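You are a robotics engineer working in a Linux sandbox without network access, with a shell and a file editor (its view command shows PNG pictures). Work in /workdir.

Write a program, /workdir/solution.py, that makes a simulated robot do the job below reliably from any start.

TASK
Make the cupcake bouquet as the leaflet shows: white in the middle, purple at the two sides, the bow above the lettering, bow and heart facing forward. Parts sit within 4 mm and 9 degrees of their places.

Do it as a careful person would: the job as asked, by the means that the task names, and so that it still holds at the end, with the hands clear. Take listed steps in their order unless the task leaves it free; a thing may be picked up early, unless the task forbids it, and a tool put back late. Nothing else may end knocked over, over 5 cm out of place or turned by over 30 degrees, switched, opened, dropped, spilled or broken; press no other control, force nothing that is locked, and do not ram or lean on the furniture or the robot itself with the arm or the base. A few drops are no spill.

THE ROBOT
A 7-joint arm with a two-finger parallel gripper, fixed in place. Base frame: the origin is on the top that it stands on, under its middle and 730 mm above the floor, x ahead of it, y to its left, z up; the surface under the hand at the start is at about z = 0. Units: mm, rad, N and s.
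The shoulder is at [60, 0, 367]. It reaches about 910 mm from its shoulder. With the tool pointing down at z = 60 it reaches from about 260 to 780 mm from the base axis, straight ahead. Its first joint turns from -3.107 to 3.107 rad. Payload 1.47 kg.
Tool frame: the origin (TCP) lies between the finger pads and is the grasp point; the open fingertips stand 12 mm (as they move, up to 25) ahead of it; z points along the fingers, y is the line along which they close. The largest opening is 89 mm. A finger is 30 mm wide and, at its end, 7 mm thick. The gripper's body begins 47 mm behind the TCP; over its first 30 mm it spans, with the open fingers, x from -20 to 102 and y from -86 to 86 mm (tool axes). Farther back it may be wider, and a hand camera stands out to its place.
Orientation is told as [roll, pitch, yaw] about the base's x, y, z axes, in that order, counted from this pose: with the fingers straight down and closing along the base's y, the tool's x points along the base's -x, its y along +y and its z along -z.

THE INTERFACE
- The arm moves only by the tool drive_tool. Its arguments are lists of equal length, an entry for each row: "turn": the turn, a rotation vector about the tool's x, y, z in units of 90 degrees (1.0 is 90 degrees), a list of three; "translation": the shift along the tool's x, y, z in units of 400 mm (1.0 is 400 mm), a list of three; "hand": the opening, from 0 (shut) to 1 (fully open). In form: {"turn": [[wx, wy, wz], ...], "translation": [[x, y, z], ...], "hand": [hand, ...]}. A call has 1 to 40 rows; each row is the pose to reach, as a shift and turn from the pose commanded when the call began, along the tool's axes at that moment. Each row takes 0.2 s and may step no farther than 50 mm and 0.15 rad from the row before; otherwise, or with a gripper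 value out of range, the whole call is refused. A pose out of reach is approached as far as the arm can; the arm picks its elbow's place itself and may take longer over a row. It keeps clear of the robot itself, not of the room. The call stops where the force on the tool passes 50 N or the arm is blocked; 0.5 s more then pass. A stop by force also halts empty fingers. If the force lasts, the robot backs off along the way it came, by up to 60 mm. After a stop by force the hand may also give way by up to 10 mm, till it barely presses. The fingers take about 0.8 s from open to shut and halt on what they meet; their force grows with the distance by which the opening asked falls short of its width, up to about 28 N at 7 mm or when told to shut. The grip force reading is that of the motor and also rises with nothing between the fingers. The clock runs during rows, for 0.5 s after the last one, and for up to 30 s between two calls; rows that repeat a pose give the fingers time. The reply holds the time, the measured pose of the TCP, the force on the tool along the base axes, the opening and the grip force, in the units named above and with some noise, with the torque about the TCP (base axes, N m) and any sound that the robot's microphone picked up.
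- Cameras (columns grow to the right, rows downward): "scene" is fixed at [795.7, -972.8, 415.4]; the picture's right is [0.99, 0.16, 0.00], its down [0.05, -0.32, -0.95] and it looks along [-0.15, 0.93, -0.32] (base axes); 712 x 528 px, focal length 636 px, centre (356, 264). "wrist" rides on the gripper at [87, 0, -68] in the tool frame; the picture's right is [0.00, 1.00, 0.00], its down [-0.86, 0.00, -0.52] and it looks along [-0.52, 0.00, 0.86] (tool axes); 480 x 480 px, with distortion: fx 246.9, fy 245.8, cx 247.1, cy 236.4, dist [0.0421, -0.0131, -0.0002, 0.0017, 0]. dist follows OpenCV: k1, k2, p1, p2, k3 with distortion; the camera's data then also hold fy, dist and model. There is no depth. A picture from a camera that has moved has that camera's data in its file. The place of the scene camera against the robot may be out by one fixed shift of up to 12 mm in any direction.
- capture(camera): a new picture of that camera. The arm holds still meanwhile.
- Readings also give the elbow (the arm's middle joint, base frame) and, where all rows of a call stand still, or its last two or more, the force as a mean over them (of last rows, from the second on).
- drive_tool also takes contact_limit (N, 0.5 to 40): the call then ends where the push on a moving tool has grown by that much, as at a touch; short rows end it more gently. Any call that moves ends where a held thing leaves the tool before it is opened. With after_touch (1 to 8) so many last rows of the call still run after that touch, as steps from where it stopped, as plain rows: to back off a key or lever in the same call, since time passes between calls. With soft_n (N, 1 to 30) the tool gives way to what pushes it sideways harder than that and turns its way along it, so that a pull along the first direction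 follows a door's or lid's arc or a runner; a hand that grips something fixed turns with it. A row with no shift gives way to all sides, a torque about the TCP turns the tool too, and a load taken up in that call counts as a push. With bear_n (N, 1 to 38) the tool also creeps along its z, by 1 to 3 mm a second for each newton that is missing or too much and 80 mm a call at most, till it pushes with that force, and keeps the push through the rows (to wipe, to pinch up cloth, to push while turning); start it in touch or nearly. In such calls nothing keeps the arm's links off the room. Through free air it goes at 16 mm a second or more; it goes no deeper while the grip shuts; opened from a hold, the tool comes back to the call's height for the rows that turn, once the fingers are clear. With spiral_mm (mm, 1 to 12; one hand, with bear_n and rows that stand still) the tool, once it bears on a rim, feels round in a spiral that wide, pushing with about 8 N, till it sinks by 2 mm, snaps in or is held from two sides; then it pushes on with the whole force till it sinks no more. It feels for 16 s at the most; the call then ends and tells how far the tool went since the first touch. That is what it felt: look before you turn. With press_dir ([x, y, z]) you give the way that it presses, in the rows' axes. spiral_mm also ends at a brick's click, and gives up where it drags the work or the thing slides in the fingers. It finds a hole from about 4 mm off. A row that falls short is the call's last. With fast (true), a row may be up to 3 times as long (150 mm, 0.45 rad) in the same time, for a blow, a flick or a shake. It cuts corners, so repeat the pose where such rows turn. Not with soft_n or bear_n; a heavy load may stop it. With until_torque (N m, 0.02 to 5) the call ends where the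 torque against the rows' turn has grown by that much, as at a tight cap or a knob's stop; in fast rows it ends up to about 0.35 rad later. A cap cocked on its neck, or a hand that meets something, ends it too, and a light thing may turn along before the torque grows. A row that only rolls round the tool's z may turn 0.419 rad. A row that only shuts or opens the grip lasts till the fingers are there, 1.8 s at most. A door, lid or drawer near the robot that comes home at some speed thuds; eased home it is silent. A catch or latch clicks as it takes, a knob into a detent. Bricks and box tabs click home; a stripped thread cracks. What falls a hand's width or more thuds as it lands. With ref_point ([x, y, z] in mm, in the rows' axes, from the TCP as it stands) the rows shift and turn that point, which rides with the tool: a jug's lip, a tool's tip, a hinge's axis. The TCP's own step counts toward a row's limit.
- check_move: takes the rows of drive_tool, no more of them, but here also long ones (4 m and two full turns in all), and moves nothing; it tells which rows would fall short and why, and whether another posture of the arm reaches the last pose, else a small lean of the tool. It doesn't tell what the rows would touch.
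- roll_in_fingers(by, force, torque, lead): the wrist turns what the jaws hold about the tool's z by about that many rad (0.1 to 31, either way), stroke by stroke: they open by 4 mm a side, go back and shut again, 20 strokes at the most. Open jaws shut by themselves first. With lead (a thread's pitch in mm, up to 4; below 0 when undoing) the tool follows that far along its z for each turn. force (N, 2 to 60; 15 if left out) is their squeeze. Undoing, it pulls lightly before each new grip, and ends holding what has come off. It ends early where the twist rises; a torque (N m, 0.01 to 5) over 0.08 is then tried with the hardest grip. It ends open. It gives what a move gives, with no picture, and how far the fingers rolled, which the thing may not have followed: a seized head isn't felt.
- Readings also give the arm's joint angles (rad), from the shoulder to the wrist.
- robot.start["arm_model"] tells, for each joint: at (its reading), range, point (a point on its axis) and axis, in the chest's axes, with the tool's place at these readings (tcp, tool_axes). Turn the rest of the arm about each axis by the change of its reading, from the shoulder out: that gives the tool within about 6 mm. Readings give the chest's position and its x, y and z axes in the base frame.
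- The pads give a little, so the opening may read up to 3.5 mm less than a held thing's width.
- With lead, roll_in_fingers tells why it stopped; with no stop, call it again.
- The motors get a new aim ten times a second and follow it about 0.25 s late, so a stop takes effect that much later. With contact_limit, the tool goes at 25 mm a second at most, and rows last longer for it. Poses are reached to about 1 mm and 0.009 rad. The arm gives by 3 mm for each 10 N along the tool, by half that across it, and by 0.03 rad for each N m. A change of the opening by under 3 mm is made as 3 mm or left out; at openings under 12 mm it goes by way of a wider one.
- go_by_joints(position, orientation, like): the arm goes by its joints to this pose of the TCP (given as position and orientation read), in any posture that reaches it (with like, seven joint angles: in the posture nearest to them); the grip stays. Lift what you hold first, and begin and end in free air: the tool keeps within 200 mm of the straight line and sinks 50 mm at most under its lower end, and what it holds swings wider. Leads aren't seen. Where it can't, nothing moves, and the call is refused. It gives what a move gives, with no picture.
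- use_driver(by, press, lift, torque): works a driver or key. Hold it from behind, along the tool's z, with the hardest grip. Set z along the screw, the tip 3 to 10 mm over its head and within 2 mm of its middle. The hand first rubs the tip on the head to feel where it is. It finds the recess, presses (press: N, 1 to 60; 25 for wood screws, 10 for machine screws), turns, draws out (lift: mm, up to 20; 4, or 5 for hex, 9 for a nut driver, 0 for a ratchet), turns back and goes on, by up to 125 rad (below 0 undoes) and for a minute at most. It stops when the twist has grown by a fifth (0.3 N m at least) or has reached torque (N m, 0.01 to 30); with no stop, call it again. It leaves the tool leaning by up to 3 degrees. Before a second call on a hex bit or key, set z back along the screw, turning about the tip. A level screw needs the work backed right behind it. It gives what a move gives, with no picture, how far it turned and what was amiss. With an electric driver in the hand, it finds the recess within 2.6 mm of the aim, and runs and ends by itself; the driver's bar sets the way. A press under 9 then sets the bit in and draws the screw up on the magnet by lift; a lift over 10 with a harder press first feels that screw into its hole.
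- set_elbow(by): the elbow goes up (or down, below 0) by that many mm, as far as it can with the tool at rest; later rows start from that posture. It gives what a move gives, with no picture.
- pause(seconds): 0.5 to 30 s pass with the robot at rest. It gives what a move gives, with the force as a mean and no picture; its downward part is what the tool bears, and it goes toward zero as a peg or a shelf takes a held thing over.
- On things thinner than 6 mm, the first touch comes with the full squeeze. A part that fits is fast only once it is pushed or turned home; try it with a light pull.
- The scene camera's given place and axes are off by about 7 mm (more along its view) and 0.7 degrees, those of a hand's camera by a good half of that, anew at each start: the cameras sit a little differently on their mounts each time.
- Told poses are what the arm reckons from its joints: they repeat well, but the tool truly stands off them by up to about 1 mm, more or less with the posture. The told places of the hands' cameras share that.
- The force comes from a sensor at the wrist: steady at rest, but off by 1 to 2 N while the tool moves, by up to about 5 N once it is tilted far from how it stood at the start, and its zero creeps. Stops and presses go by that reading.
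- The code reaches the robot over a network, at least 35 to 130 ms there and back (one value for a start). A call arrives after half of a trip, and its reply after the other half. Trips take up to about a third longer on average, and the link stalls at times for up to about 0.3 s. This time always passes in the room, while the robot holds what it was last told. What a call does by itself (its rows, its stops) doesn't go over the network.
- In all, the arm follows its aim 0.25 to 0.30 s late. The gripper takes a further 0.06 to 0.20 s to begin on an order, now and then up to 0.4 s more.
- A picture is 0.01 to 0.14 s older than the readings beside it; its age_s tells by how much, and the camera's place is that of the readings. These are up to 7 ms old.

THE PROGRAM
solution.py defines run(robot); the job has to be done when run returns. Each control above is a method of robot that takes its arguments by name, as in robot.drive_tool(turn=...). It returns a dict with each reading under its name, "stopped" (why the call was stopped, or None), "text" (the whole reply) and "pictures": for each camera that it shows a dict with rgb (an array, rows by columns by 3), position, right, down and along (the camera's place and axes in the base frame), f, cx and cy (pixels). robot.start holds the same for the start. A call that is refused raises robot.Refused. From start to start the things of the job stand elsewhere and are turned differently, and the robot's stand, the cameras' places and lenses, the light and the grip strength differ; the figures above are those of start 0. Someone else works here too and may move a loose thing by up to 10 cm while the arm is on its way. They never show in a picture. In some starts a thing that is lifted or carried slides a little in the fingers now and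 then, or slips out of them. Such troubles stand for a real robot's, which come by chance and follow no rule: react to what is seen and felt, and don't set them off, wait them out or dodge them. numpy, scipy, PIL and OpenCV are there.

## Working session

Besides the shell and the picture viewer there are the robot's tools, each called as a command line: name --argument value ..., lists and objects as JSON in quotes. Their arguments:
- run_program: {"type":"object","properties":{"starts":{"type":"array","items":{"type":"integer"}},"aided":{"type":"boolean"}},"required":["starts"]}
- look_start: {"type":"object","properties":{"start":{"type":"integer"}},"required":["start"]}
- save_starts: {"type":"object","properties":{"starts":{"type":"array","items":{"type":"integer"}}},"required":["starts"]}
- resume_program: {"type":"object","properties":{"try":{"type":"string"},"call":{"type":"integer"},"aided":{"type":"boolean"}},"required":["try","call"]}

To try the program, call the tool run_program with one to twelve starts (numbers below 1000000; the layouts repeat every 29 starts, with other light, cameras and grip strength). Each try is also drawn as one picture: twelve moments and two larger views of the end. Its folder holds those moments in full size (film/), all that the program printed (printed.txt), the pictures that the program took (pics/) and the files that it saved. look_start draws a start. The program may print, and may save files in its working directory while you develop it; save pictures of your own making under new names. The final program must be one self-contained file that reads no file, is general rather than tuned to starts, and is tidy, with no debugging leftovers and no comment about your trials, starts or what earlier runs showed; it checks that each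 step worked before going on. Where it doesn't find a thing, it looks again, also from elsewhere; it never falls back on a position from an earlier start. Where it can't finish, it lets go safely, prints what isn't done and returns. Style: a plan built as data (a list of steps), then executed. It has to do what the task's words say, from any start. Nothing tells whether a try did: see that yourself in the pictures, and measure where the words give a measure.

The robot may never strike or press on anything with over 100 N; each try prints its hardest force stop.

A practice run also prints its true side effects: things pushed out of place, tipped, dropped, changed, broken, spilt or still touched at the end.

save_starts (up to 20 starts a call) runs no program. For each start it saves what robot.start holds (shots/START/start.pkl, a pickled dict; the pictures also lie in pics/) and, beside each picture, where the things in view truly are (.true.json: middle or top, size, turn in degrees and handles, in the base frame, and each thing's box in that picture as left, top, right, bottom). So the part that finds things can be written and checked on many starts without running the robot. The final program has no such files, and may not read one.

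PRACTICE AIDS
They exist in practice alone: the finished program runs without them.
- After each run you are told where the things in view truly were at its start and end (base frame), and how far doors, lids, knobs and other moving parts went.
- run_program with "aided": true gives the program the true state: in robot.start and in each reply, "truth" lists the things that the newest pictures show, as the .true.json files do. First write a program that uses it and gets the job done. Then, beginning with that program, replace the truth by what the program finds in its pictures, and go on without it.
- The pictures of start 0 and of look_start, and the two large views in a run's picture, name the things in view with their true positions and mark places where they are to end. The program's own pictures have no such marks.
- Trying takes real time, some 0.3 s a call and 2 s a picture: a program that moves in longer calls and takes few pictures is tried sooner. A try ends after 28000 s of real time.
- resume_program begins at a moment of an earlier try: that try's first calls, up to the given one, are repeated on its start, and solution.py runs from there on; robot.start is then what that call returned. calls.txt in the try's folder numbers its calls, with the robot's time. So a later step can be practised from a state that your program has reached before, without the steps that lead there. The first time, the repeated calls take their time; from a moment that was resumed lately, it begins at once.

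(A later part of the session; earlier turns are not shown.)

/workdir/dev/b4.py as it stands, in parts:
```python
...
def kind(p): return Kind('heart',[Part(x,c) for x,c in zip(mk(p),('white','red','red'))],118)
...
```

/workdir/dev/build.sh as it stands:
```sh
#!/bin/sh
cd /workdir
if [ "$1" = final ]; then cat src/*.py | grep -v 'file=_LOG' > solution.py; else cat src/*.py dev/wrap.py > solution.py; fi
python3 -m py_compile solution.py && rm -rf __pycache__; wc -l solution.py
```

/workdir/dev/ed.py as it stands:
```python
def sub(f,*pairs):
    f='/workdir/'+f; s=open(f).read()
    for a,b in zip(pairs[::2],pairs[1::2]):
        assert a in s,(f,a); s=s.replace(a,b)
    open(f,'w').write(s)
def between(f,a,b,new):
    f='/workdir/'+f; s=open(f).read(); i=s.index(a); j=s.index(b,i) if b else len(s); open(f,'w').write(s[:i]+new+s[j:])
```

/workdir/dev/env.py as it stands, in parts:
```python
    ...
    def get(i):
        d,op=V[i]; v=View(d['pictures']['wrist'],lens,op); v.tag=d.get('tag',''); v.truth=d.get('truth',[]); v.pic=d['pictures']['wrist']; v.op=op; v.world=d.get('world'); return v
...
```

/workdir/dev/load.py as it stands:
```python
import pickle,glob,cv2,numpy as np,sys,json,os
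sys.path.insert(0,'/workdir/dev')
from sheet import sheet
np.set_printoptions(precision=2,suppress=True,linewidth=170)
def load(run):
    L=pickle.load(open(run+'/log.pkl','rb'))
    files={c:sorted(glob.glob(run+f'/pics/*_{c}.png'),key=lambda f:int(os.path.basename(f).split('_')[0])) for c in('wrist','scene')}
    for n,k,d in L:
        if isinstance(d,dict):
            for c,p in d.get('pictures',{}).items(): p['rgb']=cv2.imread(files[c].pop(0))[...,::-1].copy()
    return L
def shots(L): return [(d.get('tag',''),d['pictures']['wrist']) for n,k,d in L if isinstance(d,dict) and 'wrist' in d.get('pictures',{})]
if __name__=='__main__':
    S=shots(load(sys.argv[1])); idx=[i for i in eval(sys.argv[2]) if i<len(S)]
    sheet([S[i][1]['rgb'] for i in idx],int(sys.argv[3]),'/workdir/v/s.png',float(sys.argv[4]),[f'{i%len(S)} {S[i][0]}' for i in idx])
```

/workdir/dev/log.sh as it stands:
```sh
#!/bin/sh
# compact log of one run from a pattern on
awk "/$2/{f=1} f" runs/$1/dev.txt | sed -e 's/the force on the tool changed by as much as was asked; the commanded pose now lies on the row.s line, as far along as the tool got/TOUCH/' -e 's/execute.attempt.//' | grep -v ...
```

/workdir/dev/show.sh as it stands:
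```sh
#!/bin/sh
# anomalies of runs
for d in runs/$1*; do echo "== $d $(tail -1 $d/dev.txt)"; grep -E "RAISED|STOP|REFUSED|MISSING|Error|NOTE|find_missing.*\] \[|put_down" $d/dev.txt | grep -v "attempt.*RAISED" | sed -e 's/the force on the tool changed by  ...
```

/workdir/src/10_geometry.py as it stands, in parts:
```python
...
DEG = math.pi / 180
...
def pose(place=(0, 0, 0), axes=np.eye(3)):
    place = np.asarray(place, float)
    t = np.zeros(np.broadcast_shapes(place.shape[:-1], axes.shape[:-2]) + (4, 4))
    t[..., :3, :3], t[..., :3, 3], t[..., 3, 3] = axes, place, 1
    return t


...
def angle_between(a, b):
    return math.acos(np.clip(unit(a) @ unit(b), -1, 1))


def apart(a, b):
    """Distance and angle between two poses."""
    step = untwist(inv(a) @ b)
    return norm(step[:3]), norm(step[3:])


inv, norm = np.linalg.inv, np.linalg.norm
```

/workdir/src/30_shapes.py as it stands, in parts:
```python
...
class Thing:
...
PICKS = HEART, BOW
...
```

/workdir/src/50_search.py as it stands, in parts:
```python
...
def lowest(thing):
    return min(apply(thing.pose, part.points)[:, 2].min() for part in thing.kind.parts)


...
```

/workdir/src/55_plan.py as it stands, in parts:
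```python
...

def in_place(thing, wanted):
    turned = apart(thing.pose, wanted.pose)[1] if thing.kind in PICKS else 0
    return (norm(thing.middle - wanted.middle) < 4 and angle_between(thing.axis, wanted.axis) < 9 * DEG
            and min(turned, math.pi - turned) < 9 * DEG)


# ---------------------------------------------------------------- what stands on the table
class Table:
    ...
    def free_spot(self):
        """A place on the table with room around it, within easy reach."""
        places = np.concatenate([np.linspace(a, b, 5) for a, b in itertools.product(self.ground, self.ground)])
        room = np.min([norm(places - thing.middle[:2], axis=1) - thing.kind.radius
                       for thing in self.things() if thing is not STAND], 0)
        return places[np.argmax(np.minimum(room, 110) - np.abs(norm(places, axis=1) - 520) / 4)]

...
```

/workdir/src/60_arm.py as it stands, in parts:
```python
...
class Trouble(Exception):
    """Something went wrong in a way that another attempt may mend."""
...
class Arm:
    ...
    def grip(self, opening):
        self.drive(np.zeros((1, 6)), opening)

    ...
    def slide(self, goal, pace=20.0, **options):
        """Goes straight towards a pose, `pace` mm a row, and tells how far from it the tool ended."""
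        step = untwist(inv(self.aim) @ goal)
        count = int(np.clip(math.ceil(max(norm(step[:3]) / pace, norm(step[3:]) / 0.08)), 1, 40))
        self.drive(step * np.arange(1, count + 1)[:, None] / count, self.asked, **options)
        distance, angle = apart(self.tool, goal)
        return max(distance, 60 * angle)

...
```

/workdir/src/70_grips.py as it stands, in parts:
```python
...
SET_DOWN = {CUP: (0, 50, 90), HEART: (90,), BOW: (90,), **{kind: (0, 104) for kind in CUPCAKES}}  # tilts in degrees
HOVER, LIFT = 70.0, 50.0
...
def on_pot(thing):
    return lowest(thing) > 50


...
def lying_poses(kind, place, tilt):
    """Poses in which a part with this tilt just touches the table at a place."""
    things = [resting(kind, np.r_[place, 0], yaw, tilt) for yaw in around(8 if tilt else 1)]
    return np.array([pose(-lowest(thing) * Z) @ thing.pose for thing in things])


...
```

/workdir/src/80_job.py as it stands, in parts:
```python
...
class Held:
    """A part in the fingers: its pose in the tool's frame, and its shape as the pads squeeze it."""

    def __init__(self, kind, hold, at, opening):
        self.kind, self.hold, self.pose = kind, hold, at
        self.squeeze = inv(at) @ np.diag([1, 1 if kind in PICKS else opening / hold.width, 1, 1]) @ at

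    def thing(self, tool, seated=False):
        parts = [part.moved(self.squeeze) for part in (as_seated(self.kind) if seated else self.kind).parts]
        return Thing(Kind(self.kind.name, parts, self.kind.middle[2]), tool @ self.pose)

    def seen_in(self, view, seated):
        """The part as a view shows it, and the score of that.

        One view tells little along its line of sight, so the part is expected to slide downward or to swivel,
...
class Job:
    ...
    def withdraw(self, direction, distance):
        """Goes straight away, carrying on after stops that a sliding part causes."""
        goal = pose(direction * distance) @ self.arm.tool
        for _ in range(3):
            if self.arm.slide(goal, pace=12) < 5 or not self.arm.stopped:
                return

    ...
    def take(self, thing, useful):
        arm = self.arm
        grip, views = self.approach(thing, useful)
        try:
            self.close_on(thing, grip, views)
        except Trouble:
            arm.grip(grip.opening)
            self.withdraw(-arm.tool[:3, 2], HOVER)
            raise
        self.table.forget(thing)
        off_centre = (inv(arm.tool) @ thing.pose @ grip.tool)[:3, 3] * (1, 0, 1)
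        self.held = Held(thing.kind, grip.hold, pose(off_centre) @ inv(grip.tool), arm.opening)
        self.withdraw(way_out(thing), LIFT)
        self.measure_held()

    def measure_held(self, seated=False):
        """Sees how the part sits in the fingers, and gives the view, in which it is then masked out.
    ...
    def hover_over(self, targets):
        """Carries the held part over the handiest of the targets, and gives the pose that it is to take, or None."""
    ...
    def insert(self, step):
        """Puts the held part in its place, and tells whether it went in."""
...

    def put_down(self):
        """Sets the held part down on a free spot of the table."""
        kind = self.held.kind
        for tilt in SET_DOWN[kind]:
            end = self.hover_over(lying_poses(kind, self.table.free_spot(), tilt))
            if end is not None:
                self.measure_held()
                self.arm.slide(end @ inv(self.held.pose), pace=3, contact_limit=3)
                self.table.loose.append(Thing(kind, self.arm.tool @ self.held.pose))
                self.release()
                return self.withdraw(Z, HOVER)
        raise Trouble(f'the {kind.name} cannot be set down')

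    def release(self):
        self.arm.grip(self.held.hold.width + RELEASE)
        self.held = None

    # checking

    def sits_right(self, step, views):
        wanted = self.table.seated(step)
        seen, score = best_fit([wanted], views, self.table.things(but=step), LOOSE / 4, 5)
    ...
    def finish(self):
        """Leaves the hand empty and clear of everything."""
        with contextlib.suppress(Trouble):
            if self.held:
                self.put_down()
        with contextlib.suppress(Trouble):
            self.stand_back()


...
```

```bash
cd /workdir && cat dev/ed.py | head -30; grep -h "seat heart" runs/033_start{1,2,5,6,7}/dev.txt; python3 - <<'E'
import sys; sys.path.insert(0,'dev')
from ed import *
sub('src/55_plan.py','''def in_place(thing, wanted):
    turned = apart(thing.pose, wanted.pose)[1] if thing.kind in PICKS else 0
    return (norm(thing.middle - wanted.middle) < 4 and angle_between(thing.axis, wanted.axis) < 9 * DEG
            and min(turned, math.pi - turned) < 9 * DEG)
''','''def in_place(thing, wanted):
    """Whether a part sits within 4 mm and 9 degrees. A pick's head sways by 3 mm more, as its stick has play."""
    sway, turned = (3, apart(thing.pose, wanted.pose)[1]) if thing.kind in PICKS else (0, 0)
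    return (norm(thing.middle - wanted.middle) < 4 + sway and angle_between(thing.axis, wanted.axis) < 9 * DEG
            and min(turned, math.pi - turned) < 9 * DEG)
''')
f='src/80_job.py'
sub(f,'''    """A part in the fingers: its pose in the tool's frame, and its shape as the pads squeeze it."""

    def __init__(self, kind, hold, at, opening):
        self.kind, self.hold, self.pose = kind, hold, at
        self.squeeze = inv(at) @ np.diag([1, 1 if kind in PICKS else opening / hold.width, 1, 1]) @ at
''','''    """A part in the fingers: its pose in the tool's frame, its shape as the pads squeeze it, and where it was."""

    def __init__(self, origin, hold, at, opening):
        self.origin, self.kind, self.hold, self.pose = origin, origin.kind, hold, at
        self.squeeze = inv(at) @ np.diag([1, 1 if self.kind in PICKS else opening / hold.width, 1, 1]) @ at
''')
sub(f,"self.held = Held(thing.kind, grip.hold,","self.held = Held(thing, grip.hold,")
between(f,'    def put_down(self):','    def release(self):','''    def put_down(self):
        """Puts the held part back if it stood upright off the pot, or else on a free spot of the table."""
        origin, table = self.held.origin, self.table
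        choices = [lying_poses(origin.kind, table.free_spot(), tilt) for tilt in SET_DOWN[origin.kind]]
        stood = angle_between(origin.axis, Z) < 12 * DEG and not on_pot(origin)
        choices.insert(0 if stood else len(choices), origin.pose[None])
        for targets in choices:
            end = self.hover_over(targets)
            if end is not None:
                self.measure_held()
                return self.let_down(end @ inv(self.held.pose))
        raise Trouble(f'the {origin.kind.name} cannot be set down')

    def let_down(self, goal):
        """Lowers the tool towards a pose until the held part touches, and leaves the part there."""
        self.arm.slide(goal, pace=3, contact_limit=3)
        self.table.loose.append(Thing(self.held.kind, self.arm.tool @ self.held.pose))
        self.release()
        self.withdraw(Z, HOVER)

''')
sub(f,'''        with contextlib.suppress(Trouble):
            if self.held:
                self.put_down()
        with''','''        with contextlib.suppress(Trouble):
            if self.held:
                self.put_down()
        if self.held:
            self.let_down(pose(-lowest(self.held.thing(self.arm.tool)) * Z) @ self.arm.tool)
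        with''')
E
grep -n "def release" -B3 -A4 src/80_job.py; dev/build.sh
```

```text
def sub(f,*pairs):
    f='/workdir/'+f; s=open(f).read()
    for a,b in zip(pairs[::2],pairs[1::2]):
        assert a in s,(f,a); s=s.replace(a,b)
    open(f,'w').write(s)
def between(f,a,b,new):
    f='/workdir/'+f; s=open(f).read(); i=s.index(a); j=s.index(b,i) if b else len(s); open(f,'w').write(s[:i]+new+s[j:])
   seat heart back 1 score 0.61 tilt 2.1 2.1 [ 0.32  0.25 -0.73] 
   seat heart back 3 score 0.63 tilt 1.7 1.7 [ 3.   -0.35 -0.23] 
   seat heart back 1 score 0.87 tilt 0.2 0.2 [-0.23 -0.39 -0.05] 
   seat heart back 3 score 0.69 tilt 0.4 0.4 [0.19 0.01 0.06] 
   seat heart back 1 score 0.76 tilt 0.4 0.5 [-1.53 -1.06  1.6 ] 
   seat heart back 3 score 0.76 tilt 0.4 0.5 [ 0.3  -0.04  0.26] 
   seat heart back 1 score 0.89 tilt 1.2 1.2 [-0.86 -1.24  0.7 ] 
   seat heart back 3 score 0.77 tilt 0.3 0.6 [-0.26 -0.14  0.56] 
   seat heart back 1 score 0.91 tilt 1.1 1.3 [-0.07 -0.92  1.12] 
   seat heart back 3 score 0.75 tilt 0.1 0.4 [-0.06 -0.09 -0.07] 
451-        self.release()
452-        self.withdraw(Z, HOVER)
453-
454:    def release(self):
455-        self.arm.grip(self.held.hold.width + RELEASE)
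456-        self.held = None
457-
458-    # checking
1823 solution.py
```

run_program --starts '[0,4,8,9]' --aided true

```text
start 0: the program ran to its end; ended at 816 s after 602 calls; force stops 0; side effects: none; picture: runs/034_start0/film.png
truly, at the start (base frame, mm): bouquet pot middle [533.0, -34.0, 59.0], turned -42.0 degrees; green stem cup middle [156.0, 225.0, 27.0], turned -65.0 degrees; green stem cup middle [195.0, 69.0, 19.0], turned 160.0 degrees; green stem cup middle [329.0, 173.0, 29.0], turned -45.0 degrees; green stem cup middle [264.0, 7.0, 19.0], turned 113.0 degrees; green stem cup middle [355.0, -27.0, 15.0], turned 151.0 degrees; green stem cup middle [601.0, 147.0, 19.0], turned 73.0 degrees; green stem cup middle [378.0, 124.0, 29.0], turned -45.0 degrees; white rose cupcake middle [616.0, -304.0, 28.0], turned -149.0 degrees; purple rose cupcake middle [760.0, -113.0, 24.0], turned 64.0 degrees; pink rose cupcake middle [580.0, -243.0, 28.0], turned -55.0 degrees; pink rose cupcake middle [792.0, -420.0, 26.0], turned -169.0 degrees; purple rose cupcake middle [650.0, -174.0, 28.0], turned 1.0 degrees; pink rose cupcake middle [652.0, -364.0, 28.0], turned 86.0 degrees; pink rose cupcake middle [680.0, -266.0, 28.0], turned 133.0 degrees; pink bow pick middle [279.0, 223.0, 55.0], turned -45.0 degrees
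truly, at the end (base frame, mm): bouquet pot middle [535.0, -37.0, 59.0], turned -39.0 degrees; green stem cup middle [537.0, -35.0, 117.0], turned -162.0 degrees; green stem cup middle [475.0, -58.0, 99.0], turned 179.0 degrees; green stem cup middle [547.0, 31.0, 99.0], turned -51.0 degrees; green stem cup middle [485.0, 7.0, 99.0], turned 81.0 degrees; green stem cup middle [526.0, -100.0, 99.0], turned 137.0 degrees; green stem cup middle [589.0, -76.0, 99.0], turned 55.0 degrees; green stem cup middle [599.0, -11.0, 99.0], turned -111.0 degrees; white rose cupcake middle [538.0, -34.0, 145.0], turned -144.0 degrees; purple rose cupcake middle [600.0, -85.0, 124.0], turned 41.0 degrees; pink rose cupcake middle [549.0, 44.0, 124.0], turned 4.0 degrees; pink rose cupcake middle [524.0, -113.0, 124.0], turned 12.0 degrees; purple rose cupcake middle [474.0, 15.0, 124.0], turned 42.0 degrees; pink rose cupcake middle [611.0, -6.0, 124.0], turned 153.0 degrees; pink rose cupcake middle [462.0, -63.0, 124.0], turned 55.0 degrees; pink bow pick middle [476.0, -110.0, 112.0], turned 141.0 degrees

start 4: the program ran to its end; ended at 286 s after 197 calls; force stops 0; side effects: none; picture: runs/034_start4/film.png
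truly, at the start (base frame, mm): bouquet pot middle [317.0, 241.0, 59.0], turned -79.0 degrees; green stem cup middle [158.0, 710.0, 27.0], turned 109.0 degrees; green stem cup middle [109.0, 639.0, 20.0], turned -135.0 degrees; green stem cup middle [196.0, 551.0, 29.0], turned -105.0 degrees; green stem cup middle [91.0, 546.0, 27.0], turned -34.0 degrees; green stem cup middle [160.0, 274.0, 19.0], turned 88.0 degrees; green stem cup middle [349.0, 466.0, 19.0], turned -129.0 degrees; white rose cupcake middle [190.0, -7.0, 28.0], turned -177.0 degrees; purple rose cupcake middle [267.0, -73.0, 28.0], turned -130.0 degrees; pink rose cupcake middle [251.0, -165.0, 28.0], turned -91.0 degrees; purple rose cupcake middle [261.0, 66.0, 28.0], turned 11.0 degrees; pink rose cupcake middle [193.0, -77.0, 28.0], turned 58.0 degrees; pink rose cupcake middle [264.0, -4.0, 28.0], turned 105.0 degrees; pink bow pick middle [214.0, 619.0, 55.0], turned -105.0 degrees; red heart pick middle [234.0, 691.0, 76.0], turned -105.0 degrees; leaflet middle [534.0, -119.0, 133.0], turned -74.0 degrees
truly, at the end (base frame, mm): bouquet pot middle [317.0, 241.0, 59.0], turned -79.0 degrees; green stem cup middle [308.0, 306.0, 99.0], turned 88.0 degrees; green stem cup middle [270.0, 198.0, 99.0], turned -111.0 degrees; green stem cup middle [371.0, 284.0, 99.0], turned -52.0 degrees; green stem cup middle [258.0, 263.0, 99.0], turned -33.0 degrees; green stem cup middle [191.0, 206.0, 16.0], turned 80.0 degrees; green stem cup middle [333.0, 176.0, 99.0], turned 145.0 degrees; green stem cup middle [383.0, 219.0, 99.0], turned -145.0 degrees; white rose cupcake middle [190.0, -7.0, 28.0], turned -177.0 degrees; purple rose cupcake middle [267.0, -73.0, 28.0], turned -130.0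 degrees; pink rose cupcake middle [66.0, 247.0, 24.0], turned 154.0 degrees; pink rose cupcake middle [251.0, -165.0, 28.0], turned -91.0 degrees; purple rose cupcake middle [261.0, 66.0, 28.0], turned 11.0 degrees; pink rose cupcake middle [193.0, -77.0, 28.0], turned 58.0 degrees; pink rose cupcake middle [264.0, -4.0, 28.0], turned 105.0 degrees; pink bow pick middle [214.0, 618.0, 55.0], turned -105.0 degrees
Stopped because no stem cup can be gripped. Not done: stem cup (middle), purple cupcake (left), purple cupcake (right), pink cupcake (back left), pink cupcake (back right), pink cupcake (front left), pink cupcake (front right), white cupcake (middle), heart (back), bow (front).

start 8: the program ran to its end; ended at 643 s after 501 calls; force stops 0; side effects: none; picture: runs/034_start8/film.png
truly, at the start (base frame, mm): bouquet pot middle [403.0, 106.0, 59.0], turned 82.0 degrees; green stem cup middle [307.0, 569.0, 27.0], turned -34.0 degrees; green stem cup middle [98.0, 359.0, 19.0], turned 149.0 degrees; green stem cup middle [404.0, 443.0, 29.0], turned -83.0 degrees; green stem cup middle [339.0, 365.0, 29.0], turned -83.0 degrees; green stem cup middle [250.0, 180.0, 19.0], turned -118.0 degrees; green stem cup middle [420.0, 304.0, 29.0], turned -83.0 degrees; green stem cup middle [412.0, 374.0, 29.0], turned -83.0 degrees; white rose cupcake middle [183.0, -107.0, 28.0], turned 179.0 degrees; purple rose cupcake middle [509.0, -223.0, 24.0], turned 129.0 degrees; pink rose cupcake middle [184.0, -37.0, 28.0], turned -87.0 degrees; pink rose cupcake middle [181.0, -247.0, 28.0], turned -40.0 degrees; purple rose cupcake middle [258.0, -38.0, 28.0], turned 7.0 degrees; pink rose cupcake middle [182.0, -177.0, 28.0], turned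 54.0 degrees; pink rose cupcake middle [438.0, -84.0, 24.0], turned 175.0 degrees; pink bow pick middle [395.0, 513.0, 55.0], turned -83.0 degrees
truly, at the end (base frame, mm): bouquet pot middle [403.0, 106.0, 59.0], turned 82.0 degrees; green stem cup middle [409.0, 172.0, 99.0], turned -88.0 degrees; green stem cup middle [400.0, 107.0, 117.0], turned 141.0 degrees; green stem cup middle [461.0, 131.0, 99.0], turned -108.0 degrees; green stem cup middle [390.0, 41.0, 99.0], turned -109.0 degrees; green stem cup middle [338.0, 81.0, 99.0], turned 145.0 degrees; green stem cup middle [348.0, 147.0, 99.0], turned -138.0 degrees; green stem cup middle [452.0, 65.0, 99.0], turned -132.0 degrees; white rose cupcake middle [400.0, 107.0, 145.0], turned -143.0 degrees; purple rose cupcake middle [388.0, 27.0, 124.0], turned -126.0 degrees; pink rose cupcake middle [474.0, 136.0, 124.0], turned -89.0 degrees; pink rose cupcake middle [326.0, 76.0, 124.0], turned 52.0 degrees; purple rose cupcake middle [411.0, 186.0, 124.0], turned 14.0 degrees; pink rose cupcake middle [463.0, 57.0, 124.0], turned 154.0 degrees; pink rose cupcake middle [337.0, 156.0, 124.0], turned -130.0 degrees; pink bow pick middle [496.0, 92.0, 112.0], turned -98.0 degrees

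start 9: the program ran to its end; ended at 563 s after 435 calls; force stops 0; side effects: none; picture: runs/034_start9/film.png
truly, at the start (base frame, mm): bouquet pot middle [459.0, -31.0, 59.0], turned 37.0 degrees; green stem cup middle [664.0, 306.0, 29.0], turned -137.0 degrees; green stem cup middle [612.0, 258.0, 29.0], turned -137.0 degrees; green stem cup middle [793.0, 21.0, 19.0], turned 86.0 degrees; green stem cup middle [561.0, 210.0, 29.0], turned -137.0 degrees; green stem cup middle [510.0, 162.0, 29.0], turned -137.0 degrees; green stem cup middle [560.0, 108.0, 29.0], turned -137.0 degrees; green stem cup middle [641.0, 47.0, 19.0], turned -127.0 degrees; white rose cupcake middle [232.0, -147.0, 28.0], turned 140.0 degrees; purple rose cupcake middle [355.0, -421.0, 24.0], turned -42.0 degrees; pink rose cupcake middle [277.0, -93.0, 28.0], turned -126.0 degrees; pink rose cupcake middle [143.0, -255.0, 28.0], turned -79.0 degrees; purple rose cupcake middle [350.0, -126.0, 28.0], turned 61.0 degrees; pink rose cupcake middle [187.0, -201.0, 28.0], turned 15.0 degrees; pink rose cupcake middle [438.0, -236.0, 24.0], turned -106.0 degrees; pink bow pick middle [714.0, 251.0, 55.0], turned -137.0 degrees
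truly, at the end (base frame, mm): bouquet pot middle [459.0, -31.0, 59.0], turned 37.0 degrees; green stem cup middle [518.0, -54.0, 99.0], turned -175.0 degrees; green stem cup middle [465.0, -94.0, 99.0], turned 161.0 degrees; green stem cup middle [457.0, -28.0, 117.0], turned 16.0 degrees; green stem cup middle [448.0, 38.0, 99.0], turned -159.0 degrees; green stem cup middle [404.0, -68.0, 99.0], turned 141.0 degrees; green stem cup middle [395.0, -3.0, 99.0], turned -71.0 degrees; green stem cup middle [509.0, 12.0, 99.0], turned -119.0 degrees; white rose cupcake middle [458.0, -27.0, 145.0], turned -155.0 degrees; purple rose cupcake middle [393.0, -76.0, 124.0], turned -14.0 degrees; pink rose cupcake middle [530.0, -59.0, 124.0], turned -124.0 degrees; pink rose cupcake middle [446.0, 51.0, 124.0], turned 28.0 degrees; purple rose cupcake middle [520.0, 20.0, 124.0], turned 128.0 degrees; pink rose cupcake middle [467.0, -107.0, 124.0], turned 98.0 degrees; pink rose cupcake middle [383.0, 2.0, 124.0], turned -38.0 degrees; pink bow pick middle [515.0, -106.0, 112.0], turned -143.0 degrees
```

```bash
cd /workdir; dev/show.sh 034 190 45
```

```text
== runs/034_start0 real 798 cpu 60 calls 603 pics 170
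   held 0.39 48.1 17.4 [-1.05  0.07 -3.9 ] [-0.06  4.53  0.02] NOTE
142 STOP insert/hover_over/go_to_work/go/travel/<genexpr>/swing the held thing left the tool; the commanded pose is now the measured one None [0.5, 0.4, 0.3]
c143 p47 measure_held [] RAISED Lost('the stem cup is not where it was')
c143 p47 insert [stem cup@front left] RAISED Lost('the stem cup is not where it was')
168 STOP insert/lower_into/slide stopped in row 14: TOUCH None [-1.0, 0.2, -0.1]
200 STOP insert/lower_into/slide stopped in row 7: TOUCH None [-1.5, 0.0, 1.1]
c248 p74 locate_seat [stem cup@middle [V]] RAISED Lost('the pot is not where it was')
c248 p74 insert [stem cup@middle] RAISED Lost('the pot is not where it was')
307 STOP insert/lower_into/slide stopped in row 10: the held thing left the tool; the commanded pose is now the measured one None [-0.6, -0.4, 0.6]
c405 p120 put_down [] -> None (0.1s)
c428 p124 put_down [] -> None (0.1s)
c453 p129 put_down [] -> None (0.3s)
c471 p133 put_down [] -> None (0.1s)
   held 0.85 44.5 1.9 [-0.43  0.1   2.53] [-0.01  8.44  0.01] NOTE
491 STOP fetch/put_down/let_down/slide stopped in row 24: TOUCH None [-1.3, -0.6, -0.1]
c493 p137 put_down [] -> None (0.1s)
565 STOP insert/lower_into/resists/slide stopped in row 5: TOUCH None [-1.2, -1.6, 0.4]
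591 STOP insert/lower_into/resists/slide stopped in row 4: TOUCH None [-1.0, -1.1, 0.9]
== runs/034_start4 real 363 cpu 44 calls 198 pics 66
c135 p45 sight [<stem cup [160.7 274.3  28.6] t0.1> [V V]] RAISED Lost('the stem cup is not where it was')
c137 p45 take [<stem cup [160.7 274.3  28.6] t0.1> [[[50 0 28.20 [6] [52 42]] A A]]] RAISED Lost('the stem cup is not where it was')
192 STOP insert/lower_into/slide stopped in row 14: TOUCH None [1.1, -0.4, 0.7]
   held 0.27 48.3 15.9 [-0.01 -0.04 -0.02] [ 0.06 -0.39 -0.06] NOTE
Stopped because no stem cup can be gripped. Not done: stem cup (middle), purple cupcake (left), purple cupcake (right), pink cupcake (back left), pink cupcake (back right), pink cupcake (front left), pink cupcake (front right), white cupcake (middle), heart (back), bow (front).
== runs/034_start8 real 724 cpu 78 calls 502 pics 154
c111 p39 approach [<stem cup [337.  364.2  37.4] t0.2> [[[50 0 28.20 [6] [52 42]] A A]]] RAISED Trouble('the stem cup cannot be gripped')
c111 p39 take [<stem cup [337.  364.2  37.4] t0.2> [[[50 0 28.20 [6] [52 42]] A A]]] RAISED Trouble('the stem cup cannot be gripped')
   held 0.69 47.6 16.4 [ 0.99 -0.01  3.65] [-0.03  2.8   0.01] NOTE
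204 STOP insert/lower_into/slide stopped in row 7: TOUCH None [0.1, -0.6, 0.5]
207 STOP insert/lower_into/slide stopped in row 3: TOUCH None [-0.3, -0.9, 0.9]
213 STOP insert/lower_into/slide stopped in row 7: TOUCH None [-0.2, 0.0, 0.4]
216 STOP insert/lower_into/slide stopped in row 3: TOUCH None [-0.2, -0.2, 0.6]
222 STOP insert/lower_into/slide stopped in row 7: TOUCH None [-0.3, -0.6, 0.4]
225 STOP insert/lower_into/slide stopped in row 4: TOUCH None [0.0, -0.4, 0.8]
231 STOP insert/lower_into/slide stopped in row 7: TOUCH None [-0.2, -0.6, 0.7]
234 STOP insert/lower_into/slide stopped in row 4: TOUCH None [-0.2, -0.7, 0.4]
240 STOP insert/lower_into/slide stopped in row 8: TOUCH None [-0.2, -0.8, 0.7]
c255 p84 take [<purple cupcake [ 508.4 -223.9   28.3] t0.1> [[[48 0 29 [12 8] [52 43.30]] A A]]] RAISED Trouble('the purple cupcake has shifted')
c334 p107 take [<pink cupcake [435.8 -83.8  26.8] t0.1> [[[48 0 29 [12 8] [52 43.30]] A A]]] RAISED Trouble('the pink cupcake has shifted')
   held 0.31 44.4 1.9 [0.54 0.06 0.74] [ 0.  -0.4 -0. ] NOTE
465 STOP insert/lower_into/resists/slide stopped in row 4: TOUCH None [0.8, -1.0, -0.3]
488 STOP insert/lower_into/slide stopped in row 15: TOUCH None [0.4, -0.7, 0.6]
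490 STOP insert/lower_into/resists/slide stopped in row 3: TOUCH None [0.0, -0.6, 0.6]
== runs/034_start9 real 614 cpu 55 calls 436 pics 132
230 STOP fetch/take/close_on/grip stopped in row 1: the held thing left the tool; the commanded pose is now the measured one None [0.5, 0.0, 0.1]
396 STOP insert/lower_into/resists/slide stopped in row 3: TOUCH None [0.9, -1.1, -0.5]
419 STOP insert/lower_into/slide stopped in row 10: TOUCH None [-1.0, 0.3, -0.6]
424 STOP insert/lower_into/resists/slide stopped in row 4: TOUCH None [-0.1, 0.2, 0.9]
```

View /workdir/runs/034_start4/film.png

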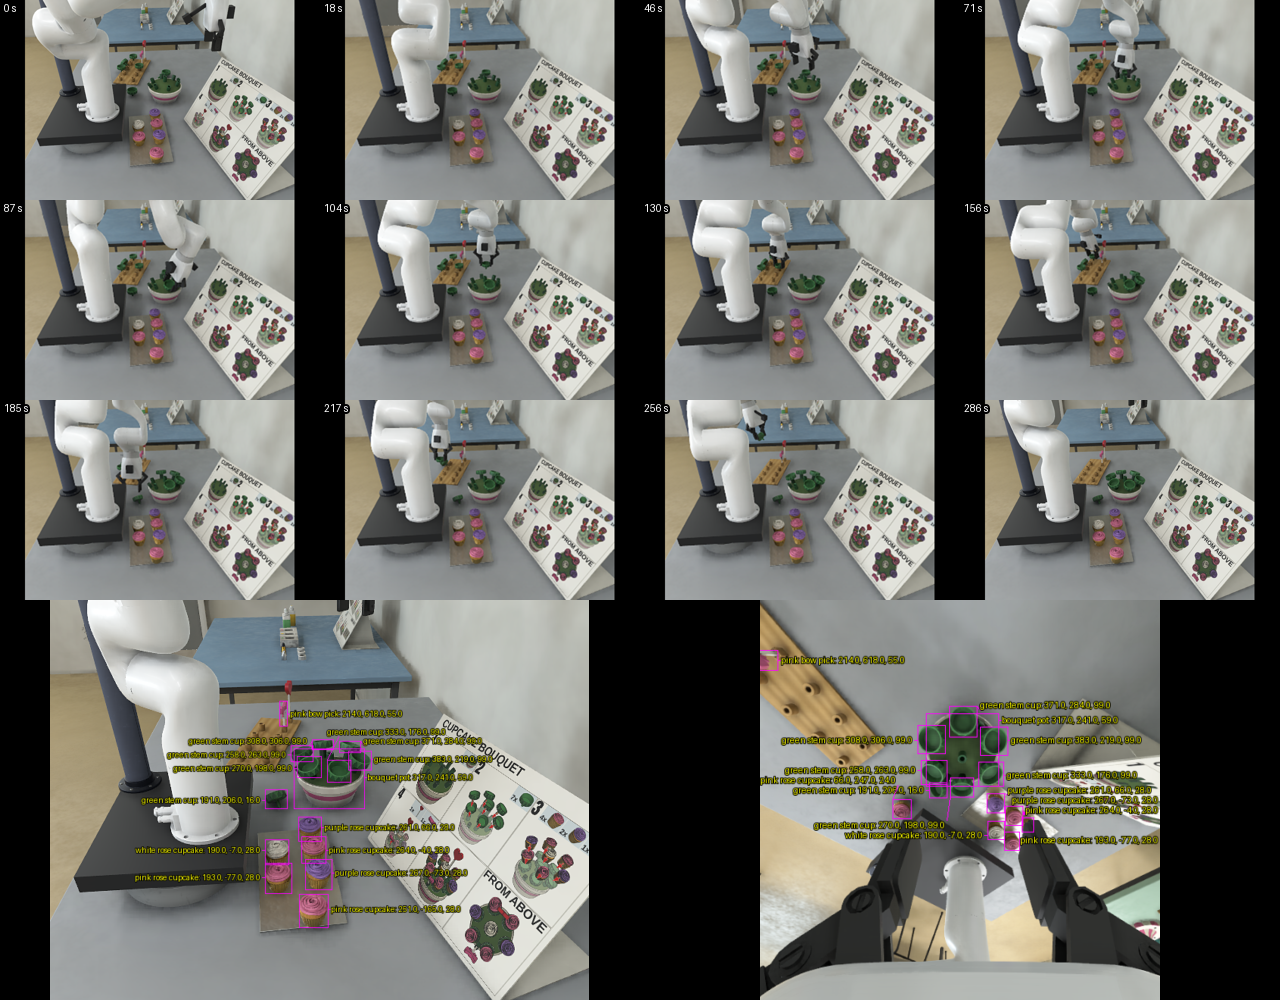

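```bash
cd /workdir && dev/log.sh 034_start4 "c12[0-9] " 22 220; cat dev/g2.py | head -40; python3 - <<'E'
import pickle
L=pickle.load(open('/workdir/runs/034_start4/log.pkl','rb'))
print(type(L), len(L), L[130].keys() if isinstance(L[130],dict) else [type(x) for x in L[130]])
E
```

```text
   pot 0.79 [ 0.12  0.5   0.27 -0.   -0.03 -0.01]
   held 0.81 48.3 15.5 [-0.08  0.16  0.6 ] [-0.06  0.25 -0.04] 
   pot 0.74 [ 0.14  0.57  0.37  0.01 -0.05  0.03]
   held 0.79 48.3 16.0 [-0.07  0.15  0.59] [-0.03  0.26 -0.03] 
c128 p42 insert [stem cup@left] -> True (0.3s)
   seat stem cup left 1 score 0.89 tilt 2.5 2.5 [-0.62 -0.07  1.05] 
c129 p43 check_seat [stem cup@left [V]] -> None (0.0s)
   grip cost 2.3 w 50 open 66 lean 15 [ 1.1   0.11  0.17  2.62 -0.15  0.63  0.03]
c132 p44 sight [<stem cup [160.7 274.3  28.6] t0.1> [V]] -> 0.94 (0.1s)
c135 p45 sight [<stem cup [160.7 274.3  28.6] t0.1> [V V]] RAISED Lost('the stem cup is not where it was')
c137 p45 take [<stem cup [160.7 274.3  28.6] t0.1> [[[50 0 28.20 [6] [52 42]] A A]]] RAISED Lost('the stem cup is not where it was')
c137 p45 attempt [stem cup@front left] RAISED Lost('the stem cup is not where it was')
c143 p48 find_missing [stem cup [160.68 274.28  28.63]] -> None (1.7s)
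   grip cost 2.6 w 50 open 66 lean 15 [ 1.49  0.79 -0.03  1.46  0.09  1.15  0.3 ]
c146 p49 sight [<stem cup [ 91.6 545.3  35.5] t0.1> [V]] -> 0.67 (0.1s)
c149 p50 sight [<stem cup [ 91.7 545.3  35.6] t0.3> [V V]] -> 0.60 (0.2s)
   held 0.68 49.0 18.1 [0.03 0.24 0.14] [-0.01  1.57  0.  ] 
   held 0.83 49.0 18.1 [-0.05  0.05 -0.1 ] [-0.04  0.74  0.01] 
   pot 0.71 [ 0.37  0.26  0.35  0.01 -0.02  0.04]
   held 0.76 49.0 18.1 [0.03 0.07 0.12] [-0.02  1.29  0.  ] 
   pot 0.72 [ 0.36  0.29  0.24  0.02 -0.02  0.05]
   held 0.75 49.0 18.6 [ 0.   -0.07  0.05] [-0.01  1.17 -0.  ] 
from env import *
# true slides of held things between consecutive measure_held calls
CZ={'stem cup':18.5,'heart':68,'bow':46.5}
for run in sorted(sum([glob.glob('runs/'+a+'*') for a in sys.argv[1:]],[])):
    if not os.path.exists(run+'/log.pkl'): continue
    L=pickle.load(open(run+'/log.pkl','rb')); last=None; n=0
    for i,(nm,k,d) in enumerate(L):
        if not isinstance(d,dict): continue
        if 'position' in d: T=tool_of(d)
        if not d.get('tag','').endswith('measure_held'): continue
        name,hp=d['world']['held']; c=apply(T@hp,Z*CZ.get(name,24)); key=name.split()[-1] if 'cake' not in name else 'cake'
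        near=sorted([t for t in d.get('truth',[]) if key in t['name'] and ('cake' in t['name'])==(key=='cake') and norm(np.subtract(t['centre'],c))<30],key=lambda t:norm(np.subtract(t['centre'],c)))
        if 'take' in d['tag']: last=None
        if not near: continue
        p=apply(inv(T),near[0]['centre']); n+=1
        if last is not None and norm(p-last)>2: print(run,i,name,d['tag'].split('/')[-2],'slide',(p-last).round(1),'gravity',(-Z@T[:3,:3]).round(2),'tilt',near[0]['tilt'],round(angle_between((T@hp)[:3,2],Z)/DEG))
        last=p
    print(run,n)
<class 'list'> 198 [<class 'str'>, <class 'dict'>, <class 'dict'>]
```

```bash
cd /workdir && cat dev/wrap.py; cat dev/h4.py; cat dev/env.py
```

```text
# ======== dev wrapper
import pickle as _pk, time as _time, sys as _sys, traceback as _tb
_LOG=open('dev.txt','w',buffering=1)
np.set_printoptions(precision=2,suppress=True,linewidth=170)
class Rec:
    def __init__(s,r):
        s._r=r; s.Refused=r.Refused; s.start=r.start; s.log=[('start',{},s._strip(r.start))]; s.pics=1
    def _strip(s,d):
        return {k:({c:{a:b for a,b in p.items() if a!='rgb'} for c,p in v.items()} if k=='pictures' else v) for k,v in d.items()}
    def __getattr__(s,n):
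        def f(**k):
            tag='/'.join(x.name for x in _tb.extract_stack()[:-1] if x.filename==_tb.extract_stack()[-1].filename and x.name not in('run','_run','g','picture','look','drive','<module>'))
            try: d=getattr(s._r,n)(**k)
            except s.Refused as e:
                s.log.append((n,k,str(e))); print(len(s.log)-1,'REFUSED',tag,str(e)[:200],np.round(k.get('position',0)),np.round(k.get('like',0),2),file=_LOG); raise
            e=s._strip(d); e['tag']=tag
            J=_JOB[0] if _JOB else None
            if n=='capture' and J:
                s.pics+=1; T=J.table
                e['world']=dict(error=J.lens.error.copy() if J.lens else None,cast=J.lens.cast if J.lens else None,things=[(t.kind.name,t.pose.copy()) for t in [T.pot,T.rack,T.leaflet]+T.loose if t],done=[globals().get("_FULL",PLAN).index(x) for x in T.done],held=(J.held.kind.name,J.held.pose.copy()) if J.held else None)
            s.log.append((n,k,e))
            if d.get('stopped') or d.get('sound'): print(len(s.log)-1,'STOP',tag,d.get('stopped'),d.get('sound'),d.get('force'),file=_LOG)
            return d
        return f
_JOB=[]; _REC=[]
def _fmt(x):
    if isinstance(x,Thing): return f'<{x.kind.name} {x.middle.round(1)} t{angle_between(x.axis,Z)/DEG:.1f}>'
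    if isinstance(x,Step): return f'{x.kind.name}@{x.socket}'
    if isinstance(x,Kind): return x.name
    if isinstance(x,(float,np.floating)): return f'{x:.2f}'
    if isinstance(x,(list,tuple)): return '['+' '.join(_fmt(y) for y in x[:8])+']'
    if isinstance(x,np.ndarray): return str(x) if x.size<8 else 'T'+str(x[:3,3].round(1)) if x.shape==(4,4) else 'A'
    if isinstance(x,View): return 'V'
    return str(x)[:60]
def _trace(cls,name):
    f=getattr(cls,name,None)
    if f is None: return
    def g(s,*a,**k):
        t0=_time.process_time()
        try: r=f(s,*a,**k)
        except Exception as e:
            print(f'c{len(_REC[0].log)-1} p{_REC[0].pics-1}',name,_fmt(a),'RAISED',repr(e),file=_LOG); raise
        print(f'c{len(_REC[0].log)-1} p{_REC[0].pics-1}',name,_fmt(a),'->',_fmt(r),f'({_time.process_time()-t0:.1f}s)',file=_LOG)
        if name=='update': print('    ',_fmt([s.pot,s.rack,s.leaflet]),' '.join(_fmt(t) for t in s.loose),'MISSING' if s.missing(*a[1:]) else '',[k.name for k in s.missing(*a[1:])],file=_LOG)
        return r
    setattr(cls,name,g)
for _n in 'begin attempt approach sight take measure_held insert check_seat put_down find_missing inspect_pot locate_seat review gauge_pick'.split(): _trace(Job,_n)
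_trace(Table,'update')
_i0=Job.__init__
def _i(s,r): _i0(s,r); _JOB.append(s)
Job.__init__=_i
_run=run
def run(robot):
    r=Rec(robot); _REC.append(r); t0=_time.time()
    try: _run(r)
    except Exception: _tb.print_exc(file=_LOG); raise
    finally:
        _pk.dump(r.log,open('log.pkl','wb')); print('real',round(_time.time()-t0),'cpu',round(_time.process_time()),'calls',len(r.log),'pics',r.pics,file=_LOG)
from env import *
G=job_views(sys.argv[1]); ims=[]; ids=eval(sys.argv[2])
for i in ids:
    v=G(i); T=table_of(v.world); th=[t for t in T.things() if t is not STAND and t.kind is not LEAFLET and unit(t.middle-v.eye)@v.camera[:3,2]>.6]
    if v.world['held']: th.append(Thing(KINDS[v.world['held'][0]],v.tool@v.world['held'][1]))
    ims.append(draw(v,th,c=apply(v.tool,(0,0,40)),half=int(sys.argv[3]) if len(sys.argv)>3 else 120,k=float(sys.argv[4]) if len(sys.argv)>4 else 2,edges=False,gain=1.1))
sheet(ims,3,'v/s.png',1,[f'{i} {G.all[i][-25:]}' for i in ids])
import sys,glob,time,os; sys.path.insert(0,'/workdir/dev')
os.environ['OMP_NUM_THREADS']=os.environ['OPENBLAS_NUM_THREADS']='1'
from load import *
for _f in sorted(glob.glob('/workdir/src/*.py')): exec(compile(open(_f).read(),_f,'exec'))
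cv2.setNumThreads(1)
def tool_of(d): return pose(d['position'],Rotation.from_euler('xyz',d['orientation']).as_matrix()@DOWN_AXES)
def views_of(run,cal=True):
    L=load(run); d=L[0][2]; mount=inv(tool_of(d))@camera_pose(d['pictures']['wrist']); op=89; V=[]
    if cal is False: lens=lens_from_fingers([p for t,p in shots(L)[:6]],mount)
    else:
        lens=Lens(d['pictures']['wrist'],mount); lens.error=pickle.load(open('/workdir/v/cal.pkl','rb'))[run][0] if cal is True else cal
    for n,k,d in L:
        if not isinstance(d,dict): continue
        op=d.get('opening',op)
        if 'wrist' in d.get('pictures',{}):
            v=View(d['pictures']['wrist'],lens,op); v.tag=d.get('tag',''); v.truth=d.get('truth',[]); v.pic=d['pictures']['wrist']; v.op=op; V.append(v)
    return lens,V
def draw(v,things,c=None,half=100,k=3,others=[],reach=2,edges=True,gain=1.3):
    u=v.project(np.asarray(c if c is not None else things[0].middle,float)) if half<240 else np.array([240,240.])
    M=np.array([[k,0,-(u[0]-half)*k],[0,k,-(u[1]-half)*k]],float)
    im=cv2.warpAffine(v.pic['rgb']/v.lens.cast*gain+(v.free==0)[...,None]*np.array([0,0,50]),M,(int(2*half*k),)*2,flags=cv2.INTER_CUBIC); im=np.clip(im,0,255).astype(np.uint8)
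    def dots(P,col,s):
        for x,y in P@M[:,:2].T+M[:,2]:
            if 0<=x<im.shape[1]-1 and 0<=y<im.shape[0]-1: im[int(y):int(y)+s,int(x):int(x)+s]=col
    for t in things:
        e=find_edges(v,t,[o for o in list(things)+list(others) if o is not t],reach)
        if edges: dots(e.pixels[e.found],(255,255,0),2)
        dots(v.project(apply(t.pose,e.points)),(255,0,0) if t.kind.name not in('heart','bow','pink cupcake') else (0,0,255),2)
    return im
def true_things(V,name): 
    out={}
    for v in V:
        for t in v.truth:
            if name in t['name']: out[tuple(np.round(np.array(t['centre'][:2])/1).tolist())]=t
    res=[]
    for t in out.values():
        if all(norm(np.subtract(t['centre'],r['centre']))>8 for r in res): res.append(t)
    return res
RUNS=sorted(glob.glob('/workdir/runs/00[78]*'))
_LOG=open(os.devnull,'w')
KINDS={k.name:k for k in (POT,RACK,LEAFLET,CUP,HEART,BOW)+CUPCAKES}
def table_of(w):
    T=Table()
    for n,p in w['things']:
        th=Thing(KINDS[n],p.copy())
        if n in('pot','rack','leaflet'): setattr(T,n,th)
        else: T.loose.append(th)
    T.done=[PLAN[i] for i in w['done']]; return T
def job_views(run):
    L=load(run); d=L[0][2]; mount=inv(tool_of(d))@camera_pose(d['pictures']['wrist']); op=89; V={}
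    lens=Lens(d['pictures']['wrist'],mount)
    for i,(n,k,d) in enumerate(L):
        if not isinstance(d,dict): continue
        op=d.get('opening',op)
        if 'wrist' in d.get('pictures',{}):
            w=d.get('world')
            if w and w['error'] is not None: lens.error=w['error']
            V[i]=(d,op)
    def get(i):
        d,op=V[i]; v=View(d['pictures']['wrist'],lens,op); v.tag=d.get('tag',''); v.truth=d.get('truth',[]); v.pic=d['pictures']['wrist']; v.op=op; v.world=d.get('world'); return v
    get.all={i:d.get('tag','') for i,(d,op) in V.items()}; get.L=L; get.lens=lens
    return get
```

```bash
cd /workdir && cat > dev/tr.py <<'E'
from env import *
# truth of things near a place over a range of calls:  tr.py RUN name x y radius first last
L=pickle.load(open('runs/'+sys.argv[1]+'/log.pkl','rb')); name=sys.argv[2]; c=np.array(sys.argv[3:5],float); R=float(sys.argv[5]); last=None
for i in range(int(sys.argv[6]),min(len(L),int(sys.argv[7])+1)):
    n,k,d=L[i]
    if not isinstance(d,dict): print(i,n,d[:80]); continue
    ts=[(np.round(t['centre']).astype(int).tolist(),round(t.get('tilt',0))) for t in d.get('truth',[]) if name in t['name'] and norm(np.array(t['centre'][:2])-c)<R]
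    print(i,n[:7],d.get('tag','')[-32:],round(d.get('time_s',0),1),np.round(d['position']).astype(int) if 'position' in d else '',d.get('opening',''),d.get('grip_force',''),ts if ts!=last else '"'); last=ts
E
python3 dev/tr.py 034_start4 stem 170 240 90 130 143; python3 dev/h4.py runs/034_start4 "[132,135,143]" 240 0.9
```

```text
130 drive_t attempt/fetch/take/approach/grip 179.0 [298 341 186] 65.7 0.0 [([160, 274, 19], 0)]
131 go_by_j o_work/go/travel/<genexpr>/swing 180.9 [160 295 111] 65.7 0.1 "
132 capture cute/attempt/fetch/take/approach 0    "
133 drive_t ttempt/fetch/take/close_on/slide 182.1 [163 290  88] 65.7 0.1 [([189, 210, 17], 47)]
134 drive_t ttempt/fetch/take/close_on/slide 184.6 [161 279  44] 65.7 0.1 [([191, 206, 16], 44)]
135 capture cute/attempt/fetch/take/close_on 0    "
136 drive_t execute/attempt/fetch/take/grip 187.1 [161 279  45] 65.7 0.1 "
137 drive_t ttempt/fetch/take/withdraw/slide 188.9 [164 297 113] 65.7 0.1 "
138 go_by_j ews_of/go/travel/<genexpr>/swing 190.7 [180 329 315] 65.7 0.0 "
139 capture te/recover/find_missing/views_of 0    "
140 go_by_j ews_of/go/travel/<genexpr>/swing 194.1 [104 264 315] 65.7 0.1 "
141 capture te/recover/find_missing/views_of 0    "
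142 go_by_j ews_of/go/travel/<genexpr>/swing 199.9 [198 230 315] 65.7 0.1 "
143 capture te/recover/find_missing/views_of 0    "
```

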